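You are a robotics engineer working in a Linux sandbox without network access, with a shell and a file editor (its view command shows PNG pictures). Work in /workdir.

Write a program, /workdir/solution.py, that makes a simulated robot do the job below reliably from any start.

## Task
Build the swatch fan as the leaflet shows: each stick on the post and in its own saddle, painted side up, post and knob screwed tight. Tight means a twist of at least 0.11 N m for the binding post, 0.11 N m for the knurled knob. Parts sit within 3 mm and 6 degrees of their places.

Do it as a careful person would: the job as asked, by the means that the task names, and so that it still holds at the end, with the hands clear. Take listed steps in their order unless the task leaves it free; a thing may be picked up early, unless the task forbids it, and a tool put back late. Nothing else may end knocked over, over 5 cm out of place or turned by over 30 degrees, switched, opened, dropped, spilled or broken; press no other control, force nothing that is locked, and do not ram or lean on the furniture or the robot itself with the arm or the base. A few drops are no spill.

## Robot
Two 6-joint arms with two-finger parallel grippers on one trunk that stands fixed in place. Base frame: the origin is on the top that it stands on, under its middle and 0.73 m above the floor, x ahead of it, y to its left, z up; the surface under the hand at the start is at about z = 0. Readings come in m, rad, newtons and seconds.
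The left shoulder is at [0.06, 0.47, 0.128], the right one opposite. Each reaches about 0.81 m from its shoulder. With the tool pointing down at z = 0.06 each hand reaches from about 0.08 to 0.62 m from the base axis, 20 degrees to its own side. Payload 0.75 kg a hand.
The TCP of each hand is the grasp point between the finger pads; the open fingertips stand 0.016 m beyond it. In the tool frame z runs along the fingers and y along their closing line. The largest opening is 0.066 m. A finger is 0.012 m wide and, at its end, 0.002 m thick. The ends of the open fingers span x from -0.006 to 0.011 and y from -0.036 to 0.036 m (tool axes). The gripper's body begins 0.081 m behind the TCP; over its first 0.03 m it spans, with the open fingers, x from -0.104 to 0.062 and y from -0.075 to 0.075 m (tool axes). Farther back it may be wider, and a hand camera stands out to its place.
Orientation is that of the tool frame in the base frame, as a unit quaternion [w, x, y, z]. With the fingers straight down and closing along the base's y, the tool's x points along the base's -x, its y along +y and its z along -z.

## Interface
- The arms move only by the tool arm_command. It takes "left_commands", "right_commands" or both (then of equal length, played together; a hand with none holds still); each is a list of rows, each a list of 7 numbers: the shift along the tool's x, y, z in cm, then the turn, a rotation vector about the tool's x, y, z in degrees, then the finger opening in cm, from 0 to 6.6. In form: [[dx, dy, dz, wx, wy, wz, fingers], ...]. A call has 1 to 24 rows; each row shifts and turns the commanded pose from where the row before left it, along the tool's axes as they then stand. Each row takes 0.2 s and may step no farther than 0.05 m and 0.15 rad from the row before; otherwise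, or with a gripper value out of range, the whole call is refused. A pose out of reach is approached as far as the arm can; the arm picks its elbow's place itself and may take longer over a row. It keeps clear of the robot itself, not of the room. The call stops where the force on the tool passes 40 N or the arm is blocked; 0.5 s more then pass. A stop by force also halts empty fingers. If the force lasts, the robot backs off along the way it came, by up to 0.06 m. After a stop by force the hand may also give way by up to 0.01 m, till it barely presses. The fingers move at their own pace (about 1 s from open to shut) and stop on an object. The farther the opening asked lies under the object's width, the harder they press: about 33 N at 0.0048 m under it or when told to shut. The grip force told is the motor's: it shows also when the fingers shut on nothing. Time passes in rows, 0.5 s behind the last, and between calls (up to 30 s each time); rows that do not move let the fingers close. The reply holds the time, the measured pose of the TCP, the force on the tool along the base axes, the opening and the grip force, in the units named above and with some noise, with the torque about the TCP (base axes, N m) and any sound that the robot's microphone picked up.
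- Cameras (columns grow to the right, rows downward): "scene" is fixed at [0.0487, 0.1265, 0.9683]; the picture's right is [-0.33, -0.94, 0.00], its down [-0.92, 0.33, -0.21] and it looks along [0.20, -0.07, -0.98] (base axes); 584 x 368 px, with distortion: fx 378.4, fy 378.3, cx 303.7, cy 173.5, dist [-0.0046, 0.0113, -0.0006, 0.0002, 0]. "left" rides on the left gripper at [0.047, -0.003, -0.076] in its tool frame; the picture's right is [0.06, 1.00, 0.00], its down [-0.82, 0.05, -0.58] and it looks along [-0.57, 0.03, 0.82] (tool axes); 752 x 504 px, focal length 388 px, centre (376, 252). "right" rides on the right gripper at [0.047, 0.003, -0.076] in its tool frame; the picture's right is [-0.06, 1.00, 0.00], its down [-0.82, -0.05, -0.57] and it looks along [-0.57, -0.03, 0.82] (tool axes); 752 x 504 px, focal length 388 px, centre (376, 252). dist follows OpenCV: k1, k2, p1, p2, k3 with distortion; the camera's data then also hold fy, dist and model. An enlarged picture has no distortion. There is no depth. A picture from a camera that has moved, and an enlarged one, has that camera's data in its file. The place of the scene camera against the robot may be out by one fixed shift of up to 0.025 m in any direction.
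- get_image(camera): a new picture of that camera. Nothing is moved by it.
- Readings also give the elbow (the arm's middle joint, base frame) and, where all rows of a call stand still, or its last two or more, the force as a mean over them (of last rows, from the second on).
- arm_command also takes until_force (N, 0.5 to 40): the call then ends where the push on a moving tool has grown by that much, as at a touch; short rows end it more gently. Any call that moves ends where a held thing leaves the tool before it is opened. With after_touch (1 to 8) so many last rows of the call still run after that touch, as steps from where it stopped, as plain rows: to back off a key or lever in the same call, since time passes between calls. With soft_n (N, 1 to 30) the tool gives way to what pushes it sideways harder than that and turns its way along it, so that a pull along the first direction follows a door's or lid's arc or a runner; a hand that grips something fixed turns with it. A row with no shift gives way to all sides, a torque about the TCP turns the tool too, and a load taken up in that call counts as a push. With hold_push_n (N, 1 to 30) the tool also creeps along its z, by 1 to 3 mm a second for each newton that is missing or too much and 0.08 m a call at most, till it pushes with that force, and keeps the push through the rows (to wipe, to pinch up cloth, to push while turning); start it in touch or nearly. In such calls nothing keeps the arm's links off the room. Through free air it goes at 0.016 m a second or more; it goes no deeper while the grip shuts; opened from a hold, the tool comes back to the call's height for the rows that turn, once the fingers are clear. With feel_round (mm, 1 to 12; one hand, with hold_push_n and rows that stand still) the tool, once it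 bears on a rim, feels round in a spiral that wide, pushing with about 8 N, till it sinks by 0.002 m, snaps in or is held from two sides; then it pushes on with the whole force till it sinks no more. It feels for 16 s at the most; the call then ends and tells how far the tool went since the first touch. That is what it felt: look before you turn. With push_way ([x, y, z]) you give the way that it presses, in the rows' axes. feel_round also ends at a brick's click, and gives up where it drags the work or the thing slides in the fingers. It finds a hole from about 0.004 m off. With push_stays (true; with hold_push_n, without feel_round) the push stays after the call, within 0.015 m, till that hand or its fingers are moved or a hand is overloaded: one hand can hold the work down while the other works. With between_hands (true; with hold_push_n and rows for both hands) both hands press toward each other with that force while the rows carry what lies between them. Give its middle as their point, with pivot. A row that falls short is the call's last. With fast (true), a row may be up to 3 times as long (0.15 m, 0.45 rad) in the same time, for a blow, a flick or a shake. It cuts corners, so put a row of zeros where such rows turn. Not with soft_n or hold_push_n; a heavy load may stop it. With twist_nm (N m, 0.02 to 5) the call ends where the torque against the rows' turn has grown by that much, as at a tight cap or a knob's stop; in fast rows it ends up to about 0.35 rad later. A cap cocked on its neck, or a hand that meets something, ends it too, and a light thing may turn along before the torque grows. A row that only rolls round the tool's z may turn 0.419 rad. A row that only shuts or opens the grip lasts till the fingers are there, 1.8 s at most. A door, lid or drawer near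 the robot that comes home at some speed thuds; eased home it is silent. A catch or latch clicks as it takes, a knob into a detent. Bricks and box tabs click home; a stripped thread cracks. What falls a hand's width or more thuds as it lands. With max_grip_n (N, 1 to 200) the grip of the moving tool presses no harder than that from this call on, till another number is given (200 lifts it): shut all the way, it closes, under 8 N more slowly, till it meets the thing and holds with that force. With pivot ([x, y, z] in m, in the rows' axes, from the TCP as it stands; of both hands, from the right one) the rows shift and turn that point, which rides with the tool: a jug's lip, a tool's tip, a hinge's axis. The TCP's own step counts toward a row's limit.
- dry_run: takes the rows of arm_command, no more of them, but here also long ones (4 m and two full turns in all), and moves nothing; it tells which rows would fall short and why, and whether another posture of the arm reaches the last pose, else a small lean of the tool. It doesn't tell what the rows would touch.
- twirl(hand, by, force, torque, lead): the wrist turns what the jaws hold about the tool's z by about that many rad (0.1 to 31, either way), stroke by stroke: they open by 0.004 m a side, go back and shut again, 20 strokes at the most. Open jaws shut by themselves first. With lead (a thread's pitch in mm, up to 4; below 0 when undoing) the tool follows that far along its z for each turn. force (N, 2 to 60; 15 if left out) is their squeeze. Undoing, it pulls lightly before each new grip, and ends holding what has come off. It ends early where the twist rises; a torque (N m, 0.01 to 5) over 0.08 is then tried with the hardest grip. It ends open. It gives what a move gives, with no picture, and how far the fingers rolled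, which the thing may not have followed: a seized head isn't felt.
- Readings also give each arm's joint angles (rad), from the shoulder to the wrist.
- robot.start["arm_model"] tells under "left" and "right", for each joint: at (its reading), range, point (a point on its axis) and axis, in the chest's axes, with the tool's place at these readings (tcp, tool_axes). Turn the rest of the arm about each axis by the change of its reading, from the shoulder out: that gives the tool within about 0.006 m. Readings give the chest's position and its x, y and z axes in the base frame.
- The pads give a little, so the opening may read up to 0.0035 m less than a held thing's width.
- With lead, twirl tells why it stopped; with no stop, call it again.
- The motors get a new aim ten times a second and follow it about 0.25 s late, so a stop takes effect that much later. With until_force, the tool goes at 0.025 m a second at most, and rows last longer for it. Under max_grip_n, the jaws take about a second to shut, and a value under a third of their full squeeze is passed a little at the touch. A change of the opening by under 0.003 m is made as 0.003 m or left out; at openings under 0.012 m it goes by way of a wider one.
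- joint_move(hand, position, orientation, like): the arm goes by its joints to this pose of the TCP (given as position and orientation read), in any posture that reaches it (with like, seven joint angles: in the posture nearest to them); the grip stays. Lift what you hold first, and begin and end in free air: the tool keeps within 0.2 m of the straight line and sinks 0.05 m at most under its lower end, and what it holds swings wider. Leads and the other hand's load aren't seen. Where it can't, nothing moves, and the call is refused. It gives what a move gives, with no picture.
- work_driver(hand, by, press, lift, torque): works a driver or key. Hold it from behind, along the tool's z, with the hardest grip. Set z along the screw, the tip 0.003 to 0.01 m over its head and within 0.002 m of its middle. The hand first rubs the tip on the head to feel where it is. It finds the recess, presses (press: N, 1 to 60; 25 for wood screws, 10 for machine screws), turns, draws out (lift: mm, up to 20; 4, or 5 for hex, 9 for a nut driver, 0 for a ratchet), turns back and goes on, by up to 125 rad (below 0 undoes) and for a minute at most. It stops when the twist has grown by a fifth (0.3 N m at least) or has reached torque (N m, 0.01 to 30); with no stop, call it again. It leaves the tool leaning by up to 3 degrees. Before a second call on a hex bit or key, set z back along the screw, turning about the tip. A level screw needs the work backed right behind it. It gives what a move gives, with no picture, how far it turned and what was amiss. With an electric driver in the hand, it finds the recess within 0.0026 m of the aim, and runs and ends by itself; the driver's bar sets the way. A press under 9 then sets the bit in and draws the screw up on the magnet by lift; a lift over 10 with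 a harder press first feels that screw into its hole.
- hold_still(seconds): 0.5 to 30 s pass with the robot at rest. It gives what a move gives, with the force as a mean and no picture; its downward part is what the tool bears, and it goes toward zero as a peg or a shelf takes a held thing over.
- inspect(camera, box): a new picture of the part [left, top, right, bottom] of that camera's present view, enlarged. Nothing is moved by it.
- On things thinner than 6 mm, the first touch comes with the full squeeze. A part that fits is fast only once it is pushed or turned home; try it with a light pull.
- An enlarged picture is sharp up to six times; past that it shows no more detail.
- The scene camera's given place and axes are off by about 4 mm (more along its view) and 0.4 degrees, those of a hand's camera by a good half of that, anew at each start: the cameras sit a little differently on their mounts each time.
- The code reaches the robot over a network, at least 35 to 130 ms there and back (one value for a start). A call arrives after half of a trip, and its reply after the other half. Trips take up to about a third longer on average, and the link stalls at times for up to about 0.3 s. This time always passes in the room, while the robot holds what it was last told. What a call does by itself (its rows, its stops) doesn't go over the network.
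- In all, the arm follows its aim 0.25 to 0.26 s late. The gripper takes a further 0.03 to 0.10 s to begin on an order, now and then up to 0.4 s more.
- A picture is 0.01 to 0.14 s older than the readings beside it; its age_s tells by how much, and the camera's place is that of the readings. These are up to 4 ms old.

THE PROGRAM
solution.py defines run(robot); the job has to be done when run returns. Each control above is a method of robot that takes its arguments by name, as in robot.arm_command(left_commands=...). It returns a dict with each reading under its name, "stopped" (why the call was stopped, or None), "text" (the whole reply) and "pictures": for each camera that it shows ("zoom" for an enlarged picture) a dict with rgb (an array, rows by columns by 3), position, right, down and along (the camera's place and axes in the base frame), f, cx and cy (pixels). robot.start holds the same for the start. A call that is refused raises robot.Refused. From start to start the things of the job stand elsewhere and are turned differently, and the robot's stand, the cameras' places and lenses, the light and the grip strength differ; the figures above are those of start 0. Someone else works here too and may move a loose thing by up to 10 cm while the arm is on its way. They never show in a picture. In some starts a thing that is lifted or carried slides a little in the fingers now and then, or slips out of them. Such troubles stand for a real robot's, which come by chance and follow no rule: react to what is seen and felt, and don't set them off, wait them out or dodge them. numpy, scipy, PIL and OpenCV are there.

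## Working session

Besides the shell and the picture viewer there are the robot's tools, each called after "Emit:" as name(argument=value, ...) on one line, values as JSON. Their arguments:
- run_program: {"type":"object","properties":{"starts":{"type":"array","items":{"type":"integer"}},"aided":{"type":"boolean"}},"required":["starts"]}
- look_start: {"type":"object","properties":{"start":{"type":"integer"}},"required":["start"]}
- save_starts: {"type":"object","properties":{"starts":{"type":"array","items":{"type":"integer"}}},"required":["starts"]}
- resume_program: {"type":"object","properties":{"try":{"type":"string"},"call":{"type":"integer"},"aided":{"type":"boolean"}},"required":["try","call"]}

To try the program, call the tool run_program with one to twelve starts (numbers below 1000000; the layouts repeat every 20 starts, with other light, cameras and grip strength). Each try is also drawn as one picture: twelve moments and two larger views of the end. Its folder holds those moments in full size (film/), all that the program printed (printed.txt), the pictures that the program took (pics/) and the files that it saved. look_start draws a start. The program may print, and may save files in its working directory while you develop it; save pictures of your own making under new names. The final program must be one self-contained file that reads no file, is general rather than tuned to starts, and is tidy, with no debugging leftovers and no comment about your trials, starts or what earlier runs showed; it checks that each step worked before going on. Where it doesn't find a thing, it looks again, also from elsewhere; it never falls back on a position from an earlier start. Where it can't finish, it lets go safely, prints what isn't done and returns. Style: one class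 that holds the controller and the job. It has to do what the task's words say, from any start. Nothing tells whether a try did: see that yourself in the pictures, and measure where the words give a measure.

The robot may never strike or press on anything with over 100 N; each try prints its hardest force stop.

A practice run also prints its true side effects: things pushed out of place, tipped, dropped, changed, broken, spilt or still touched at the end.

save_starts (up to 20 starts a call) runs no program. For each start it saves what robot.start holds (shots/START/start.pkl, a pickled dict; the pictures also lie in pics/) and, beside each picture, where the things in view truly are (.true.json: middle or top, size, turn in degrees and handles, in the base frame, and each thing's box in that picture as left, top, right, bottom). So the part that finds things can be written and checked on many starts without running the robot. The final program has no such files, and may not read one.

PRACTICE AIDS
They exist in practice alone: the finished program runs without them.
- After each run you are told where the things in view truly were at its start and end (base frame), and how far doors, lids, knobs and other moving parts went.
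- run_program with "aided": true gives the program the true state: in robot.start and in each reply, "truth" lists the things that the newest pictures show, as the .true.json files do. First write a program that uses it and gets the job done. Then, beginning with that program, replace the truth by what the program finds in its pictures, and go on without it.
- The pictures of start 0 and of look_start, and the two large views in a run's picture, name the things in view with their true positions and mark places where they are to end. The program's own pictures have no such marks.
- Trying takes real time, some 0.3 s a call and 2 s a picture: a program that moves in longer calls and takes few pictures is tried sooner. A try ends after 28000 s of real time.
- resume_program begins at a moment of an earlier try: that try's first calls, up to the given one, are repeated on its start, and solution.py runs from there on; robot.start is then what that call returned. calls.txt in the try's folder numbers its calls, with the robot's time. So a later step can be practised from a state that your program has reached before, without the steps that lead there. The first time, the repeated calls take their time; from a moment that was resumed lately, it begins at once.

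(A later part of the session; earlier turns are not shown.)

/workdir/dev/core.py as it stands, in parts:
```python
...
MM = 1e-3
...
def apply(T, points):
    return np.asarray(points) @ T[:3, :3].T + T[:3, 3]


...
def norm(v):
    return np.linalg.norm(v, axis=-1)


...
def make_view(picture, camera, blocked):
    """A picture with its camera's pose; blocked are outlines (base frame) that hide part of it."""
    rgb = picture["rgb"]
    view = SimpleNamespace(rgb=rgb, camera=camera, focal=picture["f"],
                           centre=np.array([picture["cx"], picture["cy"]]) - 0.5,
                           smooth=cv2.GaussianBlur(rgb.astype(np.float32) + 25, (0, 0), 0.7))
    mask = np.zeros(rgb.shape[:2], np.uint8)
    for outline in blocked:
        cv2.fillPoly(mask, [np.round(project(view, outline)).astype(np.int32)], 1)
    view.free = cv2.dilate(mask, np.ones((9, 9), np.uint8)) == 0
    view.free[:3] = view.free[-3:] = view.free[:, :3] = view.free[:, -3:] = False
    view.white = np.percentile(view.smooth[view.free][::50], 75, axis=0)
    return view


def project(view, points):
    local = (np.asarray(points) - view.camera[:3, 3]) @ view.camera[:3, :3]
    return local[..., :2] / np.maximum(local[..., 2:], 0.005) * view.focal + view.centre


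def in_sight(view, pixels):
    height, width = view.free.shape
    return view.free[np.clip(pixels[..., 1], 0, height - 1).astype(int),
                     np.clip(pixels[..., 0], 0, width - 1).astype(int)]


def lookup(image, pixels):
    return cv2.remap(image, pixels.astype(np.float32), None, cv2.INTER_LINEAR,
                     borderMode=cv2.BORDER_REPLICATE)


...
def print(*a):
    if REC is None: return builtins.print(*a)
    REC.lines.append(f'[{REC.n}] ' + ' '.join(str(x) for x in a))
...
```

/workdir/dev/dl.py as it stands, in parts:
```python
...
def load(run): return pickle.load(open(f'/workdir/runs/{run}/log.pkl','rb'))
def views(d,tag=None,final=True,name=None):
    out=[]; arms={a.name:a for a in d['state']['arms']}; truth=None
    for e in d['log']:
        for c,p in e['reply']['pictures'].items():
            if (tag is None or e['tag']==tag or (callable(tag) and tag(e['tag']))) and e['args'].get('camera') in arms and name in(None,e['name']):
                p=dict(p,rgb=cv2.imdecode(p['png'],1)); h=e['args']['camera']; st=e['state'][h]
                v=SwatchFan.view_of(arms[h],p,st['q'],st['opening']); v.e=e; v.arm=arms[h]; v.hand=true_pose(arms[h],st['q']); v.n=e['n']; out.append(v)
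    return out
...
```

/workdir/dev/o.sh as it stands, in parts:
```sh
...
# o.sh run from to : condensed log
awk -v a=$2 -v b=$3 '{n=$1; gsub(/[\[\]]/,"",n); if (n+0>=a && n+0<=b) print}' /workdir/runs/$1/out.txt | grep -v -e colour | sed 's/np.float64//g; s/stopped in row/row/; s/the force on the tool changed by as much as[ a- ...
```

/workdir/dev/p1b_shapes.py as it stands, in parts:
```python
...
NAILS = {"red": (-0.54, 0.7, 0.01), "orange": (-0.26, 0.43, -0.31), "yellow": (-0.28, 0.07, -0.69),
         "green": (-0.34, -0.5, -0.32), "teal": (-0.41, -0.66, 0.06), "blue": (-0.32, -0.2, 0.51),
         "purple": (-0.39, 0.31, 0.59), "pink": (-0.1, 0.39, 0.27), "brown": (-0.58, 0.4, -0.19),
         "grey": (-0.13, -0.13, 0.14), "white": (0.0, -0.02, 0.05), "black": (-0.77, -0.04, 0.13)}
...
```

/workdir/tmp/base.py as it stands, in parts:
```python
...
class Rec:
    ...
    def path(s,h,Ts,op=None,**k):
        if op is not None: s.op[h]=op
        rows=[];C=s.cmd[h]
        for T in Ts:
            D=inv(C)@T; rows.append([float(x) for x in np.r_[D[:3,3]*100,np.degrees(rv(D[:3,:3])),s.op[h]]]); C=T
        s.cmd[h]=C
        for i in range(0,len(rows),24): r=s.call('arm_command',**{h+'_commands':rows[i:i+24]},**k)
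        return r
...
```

View /workdir/tmp/m.png

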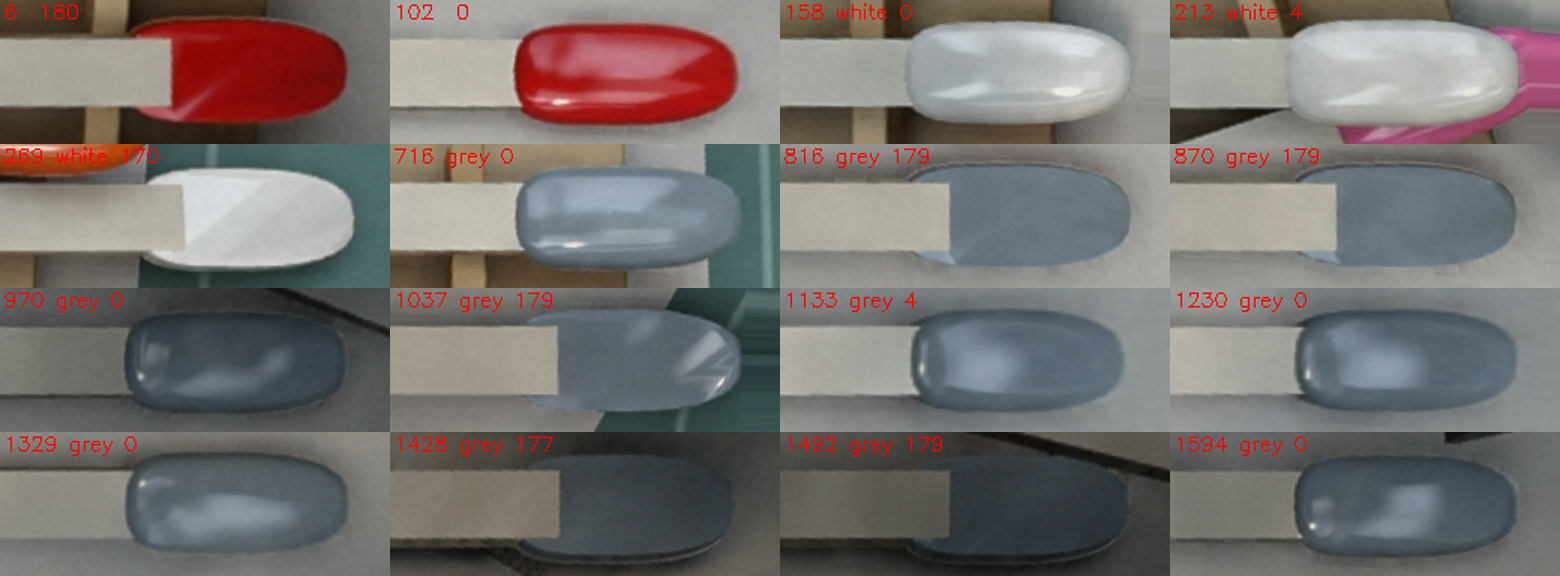

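```bash
cd /workdir/dev; cat > t42.py <<'E'
from dl import *
import glob,os
from multiprocessing import Pool
def work(run):
    d=load(run); out=[]
    for v in views(d):
        f=v.e.get('fits',[])
        if len(f)==1 and f[0][0] in NAILS and v.opening>0.06:
            T=f[0][1]; x,y=np.meshgrid(np.arange(80,110,0.25),np.arange(-4,4.1,1)); P=apply(T,MM*np.dstack([x,y,0*x+3])); uv=project(v,P)
            if not in_sight(v,uv).all(): continue
            tl=[t for t in v.e['reply']['truth'] if t['name']=='swatch stick']
            if not tl: continue
            t=min(tl,key=lambda t:norm(t['centre']-apply(T,(0.06,0,0))))
            out.append(dict(run=run,n=v.n,name=f[0][0],tilt=t['tilt'],im=np.log(lookup(v.smooth,uv)),px=norm(uv[4,0]-uv[4,-1])/30))
    return out
if __name__=='__main__':
    with Pool(2) as P: R=sum(P.map(work,[os.path.basename(p) for p in sorted(glob.glob('/workdir/runs/03[2-9]_*'))],1),[])
    pickle.dump(R,open('face.pkl','wb'))
E
time python t42.py; cat > t43.py <<'E'
from dl import *
R=pickle.load(open('face.pkl','rb')); x=np.arange(80,110,0.25)
for k in (4,8):
    for r in R:
        st=np.median(norm(r['im'][:,k:]-r['im'][:,:-k]),0); xm=(x[k:]+x[:-k])/2
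        r['a']=st[(xm>87)&(xm<94)].max(); r['b']=st[(xm>95)&(xm<102)].max(); r['xa']=xm[st.argmax()]
    up=[r for r in R if r['tilt']<90]; dn=[r for r in R if r['tilt']>90]
    builtins.print(k,len(up),'upright worst',[(r['name'],round(r['b']/r['a'],2),round(r['a'],3),round(r['px'],1)) for r in sorted(up,key=lambda r:-r['b']/r['a'])[:6]])
    builtins.print('   flipped',len(dn),[(r['name'],round(r['b']/r['a'],1),round(r['b'],3),float(r['xa'])) for r in sorted(dn,key=lambda r:r['b']/r['a'])[:8]])
    builtins.print('   edge at',np.percentile([r['xa'] for r in up],[0,1,50,99,100]),np.percentile([r['xa'] for r in dn],[0,50,100]))
E
python t43.py | sed 's/np.float32//g; s/np.float64//g'
```

```text
Still running in the background as job /tmp/bash_jobs.1000/2c2719eaf9a5 (pid 9962).
```

```bash
free -m; ps aux --sort=-%mem | head -5 | cut -c1-150; du -sh /workdir/runs; df -h /workdir | tail -1; cat /tmp/bash_jobs.1000/2c2719eaf9a5/stderr
```

```text
               total        used        free      shared  buff/cache   available
Mem:            3984        1747        2332          13          58        2237
Swap:              0           0           0
USER       PID %CPU %MEM    VSZ   RSS TTY      STAT START   TIME COMMAND
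11G	/workdir/runs
/dev/vda        252G   13G   70G  15% /
```

```bash
kill -- -$(cat /tmp/bash_jobs.1000/2c2719eaf9a5/pid) 2>/dev/null; ps aux | grep python | head; cd /workdir/dev; wc -l p*.py harness.py; cat mk.sh
```

```text
agent     9965  0.0  0.0      0     0 ?        Z    15:11   0:00 [python3.13] <defunct>
agent     9969  3.2  0.0      0     0 ?        R    15:12   0:28 [python3.13]
agent     9974  0.0  0.0      0     0 ?        Z    15:18   0:00 [python3.13] <defunct>
agent    10023  0.0  0.0    664   320 ?        D    15:26   0:00 grep python
   138 p1_geom.py
   117 p1b_shapes.py
   264 p2_vis.py
   121 p2b_find.py
   104 p3_arm.py
   303 p4_job.py
   572 p5_build.py
   395 p5_old.py
   459 p5_v2.py
   517 p5_v3.py
    67 harness.py
  3057 total
#!/bin/bash
cd /workdir/dev; cat p1_geom.py p1b_shapes.py p2_vis.py p2b_find.py p3_arm.py p4_job.py p5_build.py harness.py > core.py
(cat core.py; if [ -n "$2" ]; then python st.py $2 $3; else echo "STATE = None"; fi; cat $1) > ../solution.py; python -c "compile(open('/workdir/solution.py').read(),'s','exec')"
```

```bash
cd /workdir/dev; cat p1_geom.py p1b_shapes.py
```

```text
from contextlib import suppress
from itertools import product
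from types import SimpleNamespace

import cv2
import numpy as np
from scipy.optimize import least_squares, linear_sum_assignment
from scipy.spatial import ConvexHull, cKDTree
from scipy.spatial.transform import Rotation

MM = 1e-3
DEG = np.pi / 180
OPEN = 66 * MM
JAW_ROOM = 14 * MM              # the fingers open this much wider than a part
STRAIGHTEST_ELBOW = 33 * DEG
STRAIGHTEST_WRIST = 12 * DEG
CLEAR_HEIGHT = 0.125            # the tool crosses the table no lower than this
HOVER = 50 * MM                 # a part is looked at from this far above its grip
GOOD_PLAN = 20                  # a plan of less merit is weighed against moving the part first
STROKE_END = 2.6                # the wrist's angle at either end of a screwing stroke
LEAD = 1.1 * MM                 # the threads' advance in one turn
TIGHT = 0.18                    # the twist in N m at which screwing ends,
JUST_TIGHT = 0.135              # and the one that will do if the fingers slip before that
ATTEMPTS = 6                    # a step is given up after so many setbacks

Setback = RuntimeError          # a step did not work; the robot has to let go, look round and try again


# ------------------------------------------------------------------ poses (4 x 4 matrices)

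def pose(place=(0, 0, 0), turn=(0, 0, 0)):
    """The pose with this place and this rotation vector."""
    T = np.eye(4)
    T[:3, :3] = cv2.Rodrigues(np.array(turn, float))[0]
    T[:3, 3] = place
    return T


def at(x=0.0, y=0.0, z=0.0, yaw=0.0):
    return pose((x, y, z), (0, 0, yaw))


def pitched(angle):
    return pose(turn=(0, angle, 0))


def from_axes(place, axes):
    T = pose(place)
    T[:3, :3] = Rotation.from_matrix(np.array(axes, float).T).as_matrix()
    return T


def inverse(T):
    out = np.eye(4)
    out[:3, :3] = T[:3, :3].T
    out[:3, 3] = -T[:3, 3] @ T[:3, :3]
    return out


def apply(T, points):
    return np.asarray(points) @ T[:3, :3].T + T[:3, 3]


def nudged(T, step):
    """T shifted and turned along its own axes."""
    return T @ pose(step[:3], step[3:])


def local_step(A, B):
    """The shift and turn along A's axes that lead from A to B."""
    D = inverse(A) @ B
    sine = np.array([D[2, 1] - D[1, 2], D[0, 2] - D[2, 0], D[1, 0] - D[0, 1]]) / 2
    angle = np.arctan2(norm(sine), (np.trace(D) - 2) / 2)
    return np.r_[D[:3, 3], sine * angle / max(norm(sine), 1e-12)]


def base_step(A, B):
    """The shift and turn along the base's axes that lead from A to B."""
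    return (local_step(A, B).reshape(2, 3) @ A[:3, :3].T).ravel()


def yaw_of(T):
    return np.arctan2(T[1, 0], T[0, 0])


def wrapped(angle):
    return (angle + np.pi) % (2 * np.pi) - np.pi


def norm(v):
    return np.linalg.norm(v, axis=-1)


def cross(a, b):
    return a[..., [1, 2, 0]] * b[..., [2, 0, 1]] - a[..., [2, 0, 1]] * b[..., [1, 2, 0]]


FINGERS_DOWN = pitched(np.pi)


def hand_pose(place, yaw, lean=0.0):
    """Fingers down, the camera looking towards yaw; with lean the fingers point that way too."""
    return at(*place, yaw) @ pitched(-lean) @ FINGERS_DOWN


# ------------------------------------------------------------------ shapes (lists of convex solids)

def solid(corners):
    """The convex hull of these corners (mm), with its faces and the two faces at each edge."""
    corners = np.array(corners, float) * MM
    hull = ConvexHull(corners)
    planes = hull.equations
    edges = np.array([[*np.delete(triangle, k), face, other]
                      for face, (triangle, others) in enumerate(zip(hull.simplices, hull.neighbors))
                      for k, other in enumerate(others)
                      if other > face and planes[face, :3] @ planes[other, :3] < 0.9999])
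    sides = planes[edges[:, 2:]]
    distinct = np.unique(np.round(planes, 5) + 0.0, axis=0, return_index=True)[1]
    return SimpleNamespace(ends=corners[edges[:, :2]], sides=sides, planes=planes[distinct],
                           sharp=(sides[:, 0, :3] * sides[:, 1, :3]).sum(1) < 0.9, frame=np.eye(4))


def placed(shape, T):
    return [SimpleNamespace(**{**vars(part), "frame": T @ part.frame}) for part in shape]


def prism(outline, low, high):
    return solid([(x, y, z) for z in (low, high) for x, y in outline])


def circle(radius, count=24):
    angles = np.arange(count) * 2 * np.pi / count
    return radius * np.c_[np.cos(angles), np.sin(angles)]


def turned(*profile):
    """A round solid from its (radius, height) pairs."""
    return solid([(x, y, z) for radius, z in profile for x, y in circle(radius)])


PLATE_TOP, STUD_TOP, POST_LEDGE, POST_TOP, REST_TOP = MM * np.array([12, 20, 71, 80, 15])
SADDLES = [at(z=(24 + 3.1 * k) * MM, yaw=(77 - 14 * k) * DEG) for k in range(12)]


def stand_shape():
    """A half-round plate with the stud at the origin and twelve forked saddles round its rim."""
    rim = [(x, y) for x, y in circle(87.8, 72) if x > -1]
    shape = [prism(rim + [(-27.8, 87.8), (-27.8, -87.8)], 0, 12), turned((3, 12), (3, 18.5), (2, 20))]
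    for saddle in SADDLES:
        parts = [prism([(r, t) for r in (74.6, 82.5) for t in (-8.85, 8.85)], 12 - saddle[2, 3] / MM, 0)]
        cheek = (6.2, 0), (6.2, 3.2), (8.5, 6.1), (8.85, 6.1), (8.85, 0)
        parts += [solid([(r, side * t, z) for r in (74.6, 82.5) for t, z in cheek]) for side in (-1, 1)]
        shape += placed(parts, saddle)
    return shape


def stick_shape():
    """The ring's hole is at the origin, the underside at z = 0 and the nail along x."""
    oval = np.sign(circle(1)) * abs(circle(1)) ** np.where(circle(1)[:, :1] > 0, 0.73, 0.54) * (19, 8.6)
    layers = (109, 1, 1.6), (109, 0.94, 3.7), (104, 0.5, 5.2)
    nail = solid([(middle + x * size, y * size, z) for middle, size, z in layers for x, y in oval])
    nail.sharp[:] = False
    seam = prism([(x, y) for x in (4.6, 9.5) for y in (-5.4, 5.4)], 2, 3.3)
    seam.ends, seam.sides, seam.sharp = seam.ends[:0], seam.sides[:0], seam.sharp[:0]
    return [turned((8.1, 0), (8.1, 3)), turned((3.74, 3), (3.74, 3.02)), seam, nail,
            prism([(x, y) for x in (6, 91.5) for y in (-5.66, 5.66)], 0, 3)]


STAND, STICK = stand_shape(), stick_shape()
POST = [turned((11.5, 0), (12.5, 1), (12.5, 11), (11.5, 12)), turned((3, 12), (3, 61)),
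        turned((2.9, 61), (2.9, 66.7), (1.8, 68))]
COLLAR = [turned((11.1, 0), (11.1, 9)), turned((3.7, 9), (3.7, 9.02))]
KNOB = [turned((12.15, 0), (13.15, 1), (13.15, 13), (12.15, 14))]
LYING = at(z=14.2 * MM) @ pitched(99.8 * DEG)       # the post on its side, its tip towards x
LYING_POST = placed(POST, LYING)
FINGERTIP = pose((2.5 * MM, 0, 15.6 * MM))

# A finger's visible edges and its whole outline, in the tool frame, with the jaws shut.
FINGER_EDGES = MM * np.array([[(14.39, 12.12, -10.48), (9.36, 0.14, 15.44)],
                              [(5.8, -0.05, 15.7), (-1.5, -0.17, 15.41)],
                              [(-1.38, -0.05, 14.39), (-15.55, 3.89, -24.93)]])
FINGER_OUTLINE = MM * np.array([(18, 60, -30), (17.4, 18, -23.6), (8.5, 0.3, 15.7), (-2.4, -0.2, 15.4),
                                (-20.9, 5.5, -41.2), (-20, 60, -40)])


def lowest_corner(T):
    """How high the lowest corner of the fingertips is, with the tool at T."""
    return apply(T, MM * np.array([(-1.5, 0, 15.5), (8.5, 0, 15.6)]))[:, 2].min()


def both_fingers(points, opening):
    return [(points + [0, opening / 2, 0]) * [1, side, 1] for side in (-1, 1)]

# The nails in the leaflet's order, lowest first: how light, how red and how blue each is beside its stick.
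NAILS = {"red": (-0.54, 0.7, 0.01), "orange": (-0.26, 0.43, -0.31), "yellow": (-0.28, 0.07, -0.69),
         "green": (-0.34, -0.5, -0.32), "teal": (-0.41, -0.66, 0.06), "blue": (-0.32, -0.2, 0.51),
         "purple": (-0.39, 0.31, 0.59), "pink": (-0.1, 0.39, 0.27), "brown": (-0.58, 0.4, -0.19),
         "grey": (-0.13, -0.13, 0.14), "white": (0.0, -0.02, 0.05), "black": (-0.77, -0.04, 0.13)}

# Every part in the order of building: its shape and its place on the stand.
FAN = {"post": (POST, at(z=PLATE_TOP)),
       **{name: (STICK, SADDLES[k] @ at(z=-0.1 * k * MM) @ pitched(-0.1 * k / 78)) for k, name in enumerate(NAILS)},
       "collar": (COLLAR, at(z=60 * MM)), "knob": (KNOB, at(z=POST_LEDGE))}
SCREWS = "post", "knob"
NAIL_POINTS = MM * np.array([(x, y, 4.5) for x in range(98, 123, 3) for y in range(-4, 5, 2)])


# ------------------------------------------------------------------ grips (poses of the tool in a part's frame)

def pinch(x, lean, height, yaw=0.0):
    """The grip with the fingertips at x and their lowest corner at this height."""
    T = hand_pose((x, 0, 0), yaw, lean) @ inverse(FINGERTIP)
    return at(z=height - lowest_corner(T)) @ T


SCREW_GRIP = pinch(-2 * MM, 0, 2 * MM)


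def round_grips(leans):
    return [(abs(lean) / 5, pinch(0, lean * DEG, 1.5 * MM)) for lean in leans]


def stick_grips(on_rest, places=(0,)):
    """Grips across a stick, so many mm from its hole.

    On its rest the fingertips can go below it; on the table a leaning hand takes it near its lowest corner."""
    grips = []
    for x, yaw, lean in product(places, (0, np.pi), (0, 12, -12, 24, -24)):
        if on_rest:
            drawback, grip = abs(lean) / 5, pinch(x * MM, lean * DEG, (-3.5 - abs(lean) / 24) * MM, yaw)
        else:
            drawback, grip = abs(lean) / 3, pinch((x + 2 * np.sign(lean) * np.cos(yaw)) * MM, lean * DEG, 0.2 * MM, yaw)
        grips.append((drawback + yaw + x / 15, grip))
    return grips


# The tool's way, in a stick's frame, that swings the ring up, stands the nail on the table and lays the stick over.
TURN_OVER = [at(x * MM, 0, z * MM) @ pitched(turn * DEG) @ pinch(3.3 * MM, -35 * DEG, 0.2 * MM, np.pi)
             for x, z, turn in ((0, 0, 0), (5, 90, 30), (15, 135, 70), (33, 135, 105),
                                (33, 123, 105), (64, 109, 105), (98, 81, 85), (125, 26, 65))]
# Poses from which the camera sees all of a stick.
STICK_VIEWS = [(lean / 5, pinch((64 - 30 * np.cos(yaw)) * MM, lean * DEG, HOVER, yaw))
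               for yaw in np.arange(4) * np.pi / 2 for lean in (0, 20)]


def width_in(shape, grip):
    """How wide a part of this shape is where the grip holds it."""
    if shape is STICK:
        return MM * (16.2 if (grip @ FINGERTIP)[0, 3] < 10 * MM else 11.3)
    return MM * (6 if shape is LYING_POST else 22 if shape is COLLAR else 25)


def all_turns(shape, T):
    """The poses that are as good as T for a part of this shape."""
    return [T] if shape is STICK or shape is LYING_POST else [T @ at(yaw=yaw * DEG) for yaw in range(0, 360, 20)]
```

```bash
cd /workdir/dev; cat p2_vis.py p2b_find.py
```

```text
# ------------------------------------------------------------------ fitting shapes to pictures

def make_view(picture, camera, blocked):
    """A picture with its camera's pose; blocked are outlines (base frame) that hide part of it."""
    rgb = picture["rgb"]
    view = SimpleNamespace(rgb=rgb, camera=camera, focal=picture["f"],
                           centre=np.array([picture["cx"], picture["cy"]]) - 0.5,
                           smooth=cv2.GaussianBlur(rgb.astype(np.float32) + 25, (0, 0), 0.7))
    mask = np.zeros(rgb.shape[:2], np.uint8)
    for outline in blocked:
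        cv2.fillPoly(mask, [np.round(project(view, outline)).astype(np.int32)], 1)
    view.free = cv2.dilate(mask, np.ones((9, 9), np.uint8)) == 0
    view.free[:3] = view.free[-3:] = view.free[:, :3] = view.free[:, -3:] = False
    view.white = np.percentile(view.smooth[view.free][::50], 75, axis=0)
    return view


def project(view, points):
    local = (np.asarray(points) - view.camera[:3, 3]) @ view.camera[:3, :3]
    return local[..., :2] / np.maximum(local[..., 2:], 0.005) * view.focal + view.centre


def in_sight(view, pixels):
    height, width = view.free.shape
    return view.free[np.clip(pixels[..., 1], 0, height - 1).astype(int),
                     np.clip(pixels[..., 0], 0, width - 1).astype(int)]


def lookup(image, pixels):
    return cv2.remap(image, pixels.astype(np.float32), None, cv2.INTER_LINEAR,
                     borderMode=cv2.BORDER_REPLICATE)


def hidden(points, eye, shape):
    """Which points have a solid of the shape between them and the eye."""
    out = np.zeros(len(points), bool)
    for part in shape:
        planes = part.planes @ inverse(part.frame)
        near = points @ planes[:, :3].T + planes[:, 3] + 0.02 * MM
        far = planes[:, :3] @ eye + planes[:, 3] + 0.02 * MM
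        maybe = np.flatnonzero(~((near > 0) & (far > 0)).any(1) & ~out)
        near = near[maybe]
        crossing = near / (near - far + 1e-12)
        enter = np.where(near > 0, crossing, 0).max(1)
        leave = np.where(far > 0, crossing, 1).min(1)
        out[maybe] = (leave - enter) * norm(points[maybe] - eye) > 0.1 * MM
    return out


def along_lines(ends, spacing):
    """Points spread along these line pieces, and the lines' directions there."""
    span = ends[:, 1] - ends[:, 0]
    length = norm(span)
    marks = np.arange(spacing / 2, length.sum(), spacing)
    piece = np.searchsorted(np.cumsum(length), marks)
    share = 1 - (np.cumsum(length)[piece] - marks) / length[piece]
    return ends[piece, 0] + span[piece] * share[:, None], span[piece] / length[piece, None]


def visible_edges(shape, eye, spacing, screens=()):
    """Points on the shape's outline and creases that can be seen from the eye."""
    ends = []
    for part in shape:
        facing = part.sides @ np.r_[apply(inverse(part.frame), eye), 1] > 0
        ends.append(apply(part.frame, part.ends[(facing[:, 0] != facing[:, 1]) | (part.sharp & facing.any(1))]))
    points, ways = along_lines(np.concatenate(ends), spacing)
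    seen = ~hidden(points, eye, [*shape, *screens])
    return points[seen], ways[seen]


def edges_in_picture(view, T, edges):
    """The edge points that fall in the free part of the picture, their pixels and directions."""
    points, ways = edges
    pixels = project(view, apply(T, points))
    along = project(view, apply(T, points + MM * ways)) - pixels
    distance = norm(apply(T, points) - view.camera[:3, 3])
    keep = in_sight(view, pixels) & (norm(along) > 0.25 * MM * view.focal / distance)
    return points[keep], pixels[keep], along[keep] / norm(along[keep])[:, None]


def contrast_steps(view, pixels, along, reach):
    """Where the picture changes across each edge point, within reach, and how clearly (0 to 1)."""
    across = along @ [[0, 1], [-1, 0]]
    offsets = np.arange(-reach - 1.5, reach + 2, 0.5)
    lines = pixels[:, None] + offsets[:, None] * across[:, None]
    profile = sum(lookup(view.smooth, lines + side * along[:, None]) for side in (-1.5, 0, 1.5))
    slope = norm(profile[:, 2:] - profile[:, :-2])
    before, here, after = slope[:, :-2], slope[:, 1:-1], slope[:, 2:]
    peak = (here > before) & (here >= after)
    fine = np.where(peak, 0.25 * (before - after) / np.minimum(before - 2 * here + after, -1e-9), 0)
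    clearness = np.clip((here / norm(profile[:, 2:-2]) - 0.015) / 0.08, 0, 1)
    return across, offsets[2:-2] + fine, clearness * peak


def fit_edges(view, T, edges, expected, spread, widths):
    """Move T till the edges lie on the picture's, for each width of the search in turn.

    spread says how far the pose may be from the expected one along and about its own axes."""
    stiffness = np.diag(1 / np.square(spread))
    result = SimpleNamespace(T=T, score=0.0, count=0, doubt=np.array(spread, float))
    for width in widths:
        points, pixels, along = edges_in_picture(view, result.T, edges)
        if len(points) < 8:
            return SimpleNamespace(T=T, score=0.0, count=0, doubt=np.array(spread, float))
        across, offsets, clearness = contrast_steps(view, pixels, along, int(2.5 * width + 2))
        slopes = np.stack([((project(view, apply(nudged(result.T, 1e-5 * axis), points)) - pixels) * across).sum(1)
                           for axis in np.eye(6)], 1) / 1e-5
        off, step = local_step(expected, result.T), np.zeros(6)
        shape_error = 0.25 * MM * view.focal / norm(apply(result.T, points.mean(0)) - view.camera[:3, 3])
        variance = 5 * width ** 2 + len(points) / 10 * shape_error ** 2
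        for _ in range(6):
            share = clearness * np.exp(-0.5 * ((offsets - (slopes @ step)[:, None]) / width) ** 2)
            total = share.sum(1)
            trust = total / (total + 0.3)
            weighted = slopes.T * (trust / variance)
            system = weighted @ slopes + stiffness
            step = np.linalg.solve(system, weighted @ ((share * offsets).sum(1) / (total + 1e-9)) - stiffness @ off)
        result = SimpleNamespace(T=nudged(result.T, step), score=trust.mean(), count=len(points),
                                 doubt=np.sqrt(np.diag(np.linalg.inv(system))))
    return result


def edge_field(image, blur, full=0.04):
    """Each pixel's edge direction, as the cosine and sine of twice its angle, times its clearness."""
    image = cv2.GaussianBlur(np.log(image), (0, 0), blur)
    dx, dy = (cv2.Sobel(image, cv2.CV_32F, *order) * (blur / 8) for order in ((1, 0), (0, 1)))
    cosine, sine = (dy * dy - dx * dx).mean(2), (-2 * dx * dy).mean(2)
    size = np.sqrt(np.hypot(cosine, sine)) + 1e-6
    return np.dstack([cosine, sine]) * (np.clip(size / full, 0, 1) / size ** 2)[..., None]


def doubled(along):
    return np.c_[along[:, 0] ** 2 - along[:, 1] ** 2, 2 * along[:, 0] * along[:, 1]]


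def slide_into_place(view, T, edges, reach, level):
    """T shifted by up to reach pixels to where its edges match best; level keeps its height."""
    points, pixels, along = edges_in_picture(view, T, edges)
    if len(points) < 8:
        return T
    stride = max(1, int(np.ceil(reach / 20)))
    field = edge_field(view.smooth, 0.6 * stride + 0.4) * view.free[..., None]
    pad = 20 * stride + 1
    field = np.pad(field, ((pad, pad), (pad, pad), (0, 0)))
    half = int(reach // stride) * stride
    match = sum(np.maximum(field[v - half:v + half + 1:stride, u - half:u + half + 1:stride] @ way, 0)
                for (u, v), way in zip(np.round(pixels).astype(int) + pad, doubled(along)))
    row, column = np.unravel_index(match.argmax(), match.shape)
    middle = apply(T, points.mean(0))
    ray = view.camera[:3, :3] @ np.r_[(project(view, middle) + np.array([column, row]) * stride - half
                                       - view.centre) / view.focal, 1]
    sight = middle - view.camera[:3, 3]
    if level:
        return pose(ray * sight[2] / ray[2] - sight) @ T
    eye = pose(view.camera[:3, 3])
    return eye @ pose(turn=cross(sight / norm(sight), ray / norm(ray))) @ inverse(eye) @ T


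def fit_shape(view, shape, expected, spread, off_by=3 * MM, screens=(), level=True):
    """Find the shape's pose in the picture, up to off_by from where it is expected."""
    per_pixel = norm(expected[:3, 3] - view.camera[:3, 3]) / view.focal

    def edges_at(T, spacing):
        back = inverse(T)
        return visible_edges(shape, apply(back, view.camera[:3, 3]), spacing * per_pixel, placed(screens, back))

    T, edges = expected, edges_at(expected, 6)
    reach = off_by / per_pixel
    if reach > 7:
        T = slide_into_place(view, T, edges, reach, level)
    widths = [w for w in (9, 6, 4, 2.5) if w <= max(2.5, reach / (2 if level else 4))]
    T = fit_edges(view, T, edges, expected, spread, widths[-2:] if level else widths).T
    return fit_edges(view, T, edges_at(T, 4), expected, spread, (1.5, 1.0, 0.7))


def best(candidates):
    return max(candidates, key=lambda candidate: candidate.score)


def fit_held(view, shape, T):
    """Find a part that is expected in the fingers at T, though it may have slid or swung there."""
    def attempt(guess):
        return fit_shape(view, shape, guess, [2 * MM, 0.7 * MM, 2 * MM, 2 * DEG, 4 * DEG, 3 * DEG], 4 * MM, level=False)

    fit = attempt(T)
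    if fit.score < 0.5:
        other = best(attempt(T @ at(z=rise * MM, yaw=yaw * DEG) @ pitched(pitch * DEG)) for pitch in (-16, -8, 0, 8, 16)
                     for yaw in ((-5, 0, 5) if shape is STICK else (0,)) for rise in (0, 4))
        return other if other.score > fit.score + 0.08 else fit
    return fit


def hunt_stand(view, guess):
    """Fit the stand where the camera's own pose is in doubt, trying tilts and turns by one saddle round the guess."""
    def attempt(T):
        return fit_shape(view, STAND, T, [30 * MM] * 3 + [10 * DEG] * 3, 20 * MM, level=False)

    fit = attempt(guess)
    for _ in range(4):
        other = best(attempt(fit.T @ pose(turn=axis * (6, 6, 14) * DEG)) for axis in [*np.eye(3), *-np.eye(3)])
        if other.score < fit.score + 0.01:
            break
        fit = other
    return fit


def table_map(views, height, scale, low=(-0.08, -0.52), high=(0.64, 0.52)):
    """The pictures merged on the level plane at this height, those from straight above counting most.

    The map holds the edges, and how much each spot stands out from what lies round it."""
    x, y = np.meshgrid(*(np.arange(a, b, scale) for a, b in zip(low, high)))
    points = np.dstack([x, y, np.full_like(x, height)])
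    layers, total = np.array([0, 0, 1e-4]), 1e-4
    for view in views:
        eye = view.camera[:3, 3]
        per_metre, pixels = view.focal / (eye[2] - height), project(view, points)
        ground = cv2.medianBlur(view.rgb, 2 * int(25 * MM * per_metre) + 1) + np.float32(25)
        odd = np.clip(abs(np.log(view.smooth / ground)).max(2) / 0.35, 0, 1) ** 1.5
        image = lookup(cv2.GaussianBlur(np.dstack([view.smooth, odd]), (0, 0), 0.4 * scale * per_metre), pixels)
        slant = norm(points[..., :2] - eye[:2]) / (eye[2] - height)
        weight = cv2.erode(in_sight(view, pixels).astype(np.uint8), np.ones((3, 3))) * np.exp(-(slant / 0.6) ** 2)
        layers = layers + np.dstack([edge_field(image[..., :3], 0.8, 0.07), image[..., 3]]) * weight[..., None]
        total = total + weight[..., None]
    *edges, odd = cv2.split((layers / total).astype(np.float32))
    return SimpleNamespace(edges=edges, odd=odd, points=points, scale=scale)


def peaks(plan, score, count):
    """Rows and columns of the highest local peaks of a score over a table map."""
    apart = 2 * int(12 * MM / plan.scale) + 1
    cells = np.argwhere((score == cv2.dilate(score, np.ones((apart, apart)))) & (score > 0.08))
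    return sorted(map(tuple, cells), key=lambda cell: -score[cell])[:count]


def scan(plan, shape, yaws, count):
    """The level poses at which the shape's outline matches a table map best."""
    points, ways = visible_edges(shape, np.array([0, 0, 50.0]), plan.scale / 2)
    flat = abs(ways[:, 2]) < 0.7
    points, ways = points[flat], ways[flat] / norm(ways[flat, :2])[:, None]
    half = int(norm(points[:, :2]).max() / plan.scale) + 2
    scores = []
    for yaw in yaws:
        cells = np.round(apply(at(yaw=yaw), points)[:, :2] / plan.scale).astype(int) + half
        kernel = np.zeros((2 * half + 1, 2 * half + 1, 2), np.float32)
        np.add.at(kernel, (cells[:, 1], cells[:, 0]), doubled(apply(at(yaw=yaw), ways)) / len(cells))
        scores.append(sum(cv2.filter2D(layer, -1, part, borderType=cv2.BORDER_CONSTANT)
                          for layer, part in zip(plan.edges, cv2.split(kernel))))
    which = np.argmax(scores, 0)
    return [at(*plan.points[cell][:2], 0, yaws[which[cell]]) for cell in peaks(plan, np.max(scores, 0), count)]


def spots(plan, count):
    """Small things on a table map: their places, the ways in which something sticks out, the clutter round them."""
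    steps = np.arange(-16, 17) * plan.scale
    radius = np.hypot(*np.meshgrid(steps, steps))
    core, band = radius < 13 * MM, abs(radius - 26 * MM) < 5 * MM
    rays = circle(1, 72)[:, None] * np.arange(16, 56, 2)[:, None] * MM / plan.scale
    for cell in peaks(plan, cv2.filter2D(plan.odd, -1, core / core.sum() - band / band.sum()), count):
        around = lookup(plan.odd, rays + cell[::-1])
        reach = np.sqrt(around).mean(1)
        ways = np.flatnonzero((reach > 0.3) & (reach >= np.max([np.roll(reach, k) for k in range(-2, 3)], 0)))
        yield at(*plan.points[cell][:2]), ways * 5 * DEG, around.mean()


# ------------------------------------------------------------------ recognising the parts

def level(shift, rise, turn):
    """The spread of a pose that is known to be level."""
    return [shift, shift, rise, 0.1 * DEG, 0.1 * DEG, turn]


def corners(shape):
    return np.concatenate([apply(part.frame, part.ends.reshape(-1, 3)) for part in shape])


def tints(view, points, white):
    """How light, how red and how blue the picture is at these points, compared with white."""
    red, green, blue = np.log(lookup(view.smooth, project(view, points)[None])[0] / white).T
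    return np.c_[(red + green + blue) / 3, red - green, blue - green]


def misfits(view, T):
    """For each nail of the leaflet, how unlike it the stick at T is."""
    shaft = apply(T, MM * np.array([(x, y, 3) for x in range(45, 90, 5) for y in (-2, 2)]))
    white = np.median(lookup(view.smooth, project(view, shaft)[None])[0], 0)
    nail = tints(view, apply(T, NAIL_POINTS), white)
    nail = np.median(nail[nail[:, 0] <= np.median(nail[:, 0])], 0)
    nail = np.r_[nail[0] / 2, nail[1:] / (0.6 + norm(nail[1:]))]
    dull = norm(np.median(tints(view, shaft, view.white), 0).clip(None, (0, 1, 1)))
    return norm(nail - list(NAILS.values())) + max(dull - 0.2, 0)


def face_down(view, T):
    """Whether the stick at T lies painted side down, so that its shaft is seen to reach over the nail."""
    def tints_between(first, last):
        patch = [(x, y, 3) for x in np.linspace(first, last, 8) for y in range(-3, 4)]
        return tints(view, apply(T, MM * np.array(patch)), view.white)

    shaft = np.median(tints_between(82, 87), 0)
    overlap, nail = (np.median(norm(tints_between(*span) - shaft)) for span in ((92, 96), (100, 106)))
    print('  face', round(overlap, 3), round(nail, 3))  #D
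    return overlap < 0.4 * nail


def material(view, T):
    """Tells whether a small round part at T is of brass, black or of steel."""
    disc = np.vstack([np.c_[circle(radius * MM), np.full(24, 10 * MM)] for radius in (6, 9, 12)])
    light, _, blue = tints(view, apply(T, disc), view.white).T
    return "brass" if np.percentile(blue, 15) < -0.2 else "black" if np.median(light[:48]) < -0.75 else "steel"


def confirm(views, shape, guess, off_by):
    """Fit the shape in the three views that show it best; the score is their mean, less if they are few."""
    outline = apply(guess, corners(shape))
    views = sorted((view for view in views if in_sight(view, project(view, outline)).mean() > 0.95),
                   key=lambda view: norm(view.camera[:2, 3] - outline.mean(0)[:2]))
    sight = SimpleNamespace(shape=shape, T=guess, score=0.0, views=[])
    for view in views[:3]:
        if sight.views:
            fit = fit_shape(view, shape, sight.T, level(3 * MM, 2 * MM, 2 * DEG), 4 * MM)
        else:
            fit = fit_shape(view, shape, guess, level(5 * MM, 2 * MM, 6 * DEG), off_by)
            sight.T = fit.T
            if fit.score < 0.4:
                break
        sight.views.append((view, fit.T))
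        sight.score += fit.score / (len(views[:3]) + 0.3)
    return sight


def axis_of(T, length=128 * MM):
    return apply(T, [(r, 0, 0) for r in np.linspace(0, length, 17)])


def columns_round(shape, T):
    """Upright cylinders (x, y, top, radius) that cover a part."""
    if shape is STICK:
        return [(*apply(T, (x * MM, 0, 5 * MM)), (6.5 if 0 < x < 100 else 8.5) * MM) for x in range(0, 121, 8)]
    if shape is LYING_POST:
        return [(*apply(T, (x * MM, 0, z * MM)), r * MM) for x, z, r in ((6, 26, 14), (35, 12, 10), (58, 8, 10))]
    return [(*apply(T, (0, 0, 68 * MM if shape is POST else 14 * MM)), 13 * MM)]


def gap(points, others):
    """The least distance over the table between two sets of points."""
    return norm(np.atleast_2d(points)[:, None, :2] - np.atleast_2d(others)[:, :2]).min()


def find_sticks(views, names, known):
    """The named sticks among those on their rests, on the table or on the fan, apart from the known ones."""
    guesses = [T @ at(-60 * MM, 0, height) for height in (REST_TOP, 0, 35 * MM)
               for T in scan(table_map(views, height + 3 * MM, 2 * MM), placed(STICK, at(-60 * MM)),
                             np.arange(0, 360, 4) * DEG, 45)]
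    sights = []
    for sight in sorted((confirm(views, STICK, T, 6 * MM) for T in guesses), key=lambda sight: -sight.score):
        others = [axis_of(T) for T in known + [other.T for other in sights]]
        if sight.score > 0.5 and all(np.median([gap(point, other) for point in axis_of(sight.T)]) > 9 * MM for other in others):
            sight.misfits = np.median([misfits(*seen) for seen in sight.views], 0)
            if sight.misfits.min() < 0.4:
                sights.append(sight)
    wanted = [list(NAILS).index(name) for name in names]
    costs = np.array([sight.misfits[wanted] - sight.score for sight in sights]).reshape(len(sights), len(names))
    return {names[column]: sights[row] for row, column in zip(*linear_sum_assignment(np.minimum(costs, -0.1)))
            if costs[row, column] < -0.1}


def find_small_parts(plan, views, names, taken):
    """The named ones of post, collar and knob, where they lie in the views away from the taken points."""
    found = {}
    for T, ways, clutter in spots(plan, 60):
        if gap(T[:3, 3], taken) < 18 * MM:
            continue
        kinds = [("knob", KNOB, T, "brass", 0.5), ("collar", COLLAR, T, "black", 0.5), ("post", POST, T, "steel", 0.46)]
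        kinds += [("post", LYING_POST, T @ at(yaw=way) @ at(-6 * MM), None, 0.39) for way in ways]
        for name, shape, guess, stuff, least in kinds:
            if name in names:
                sight = confirm(views, shape, guess, 12 * MM)
                sight.score -= 0.3 * clutter
                stuffs = [material(*seen) for seen in sight.views]
                right_stuff = stuff is None or stuff == "brass" in stuffs or stuff in stuffs and "brass" not in stuffs
                if right_stuff and sight.score > (found[name].score if name in found else least):
                    found[name] = sight
    return found
```

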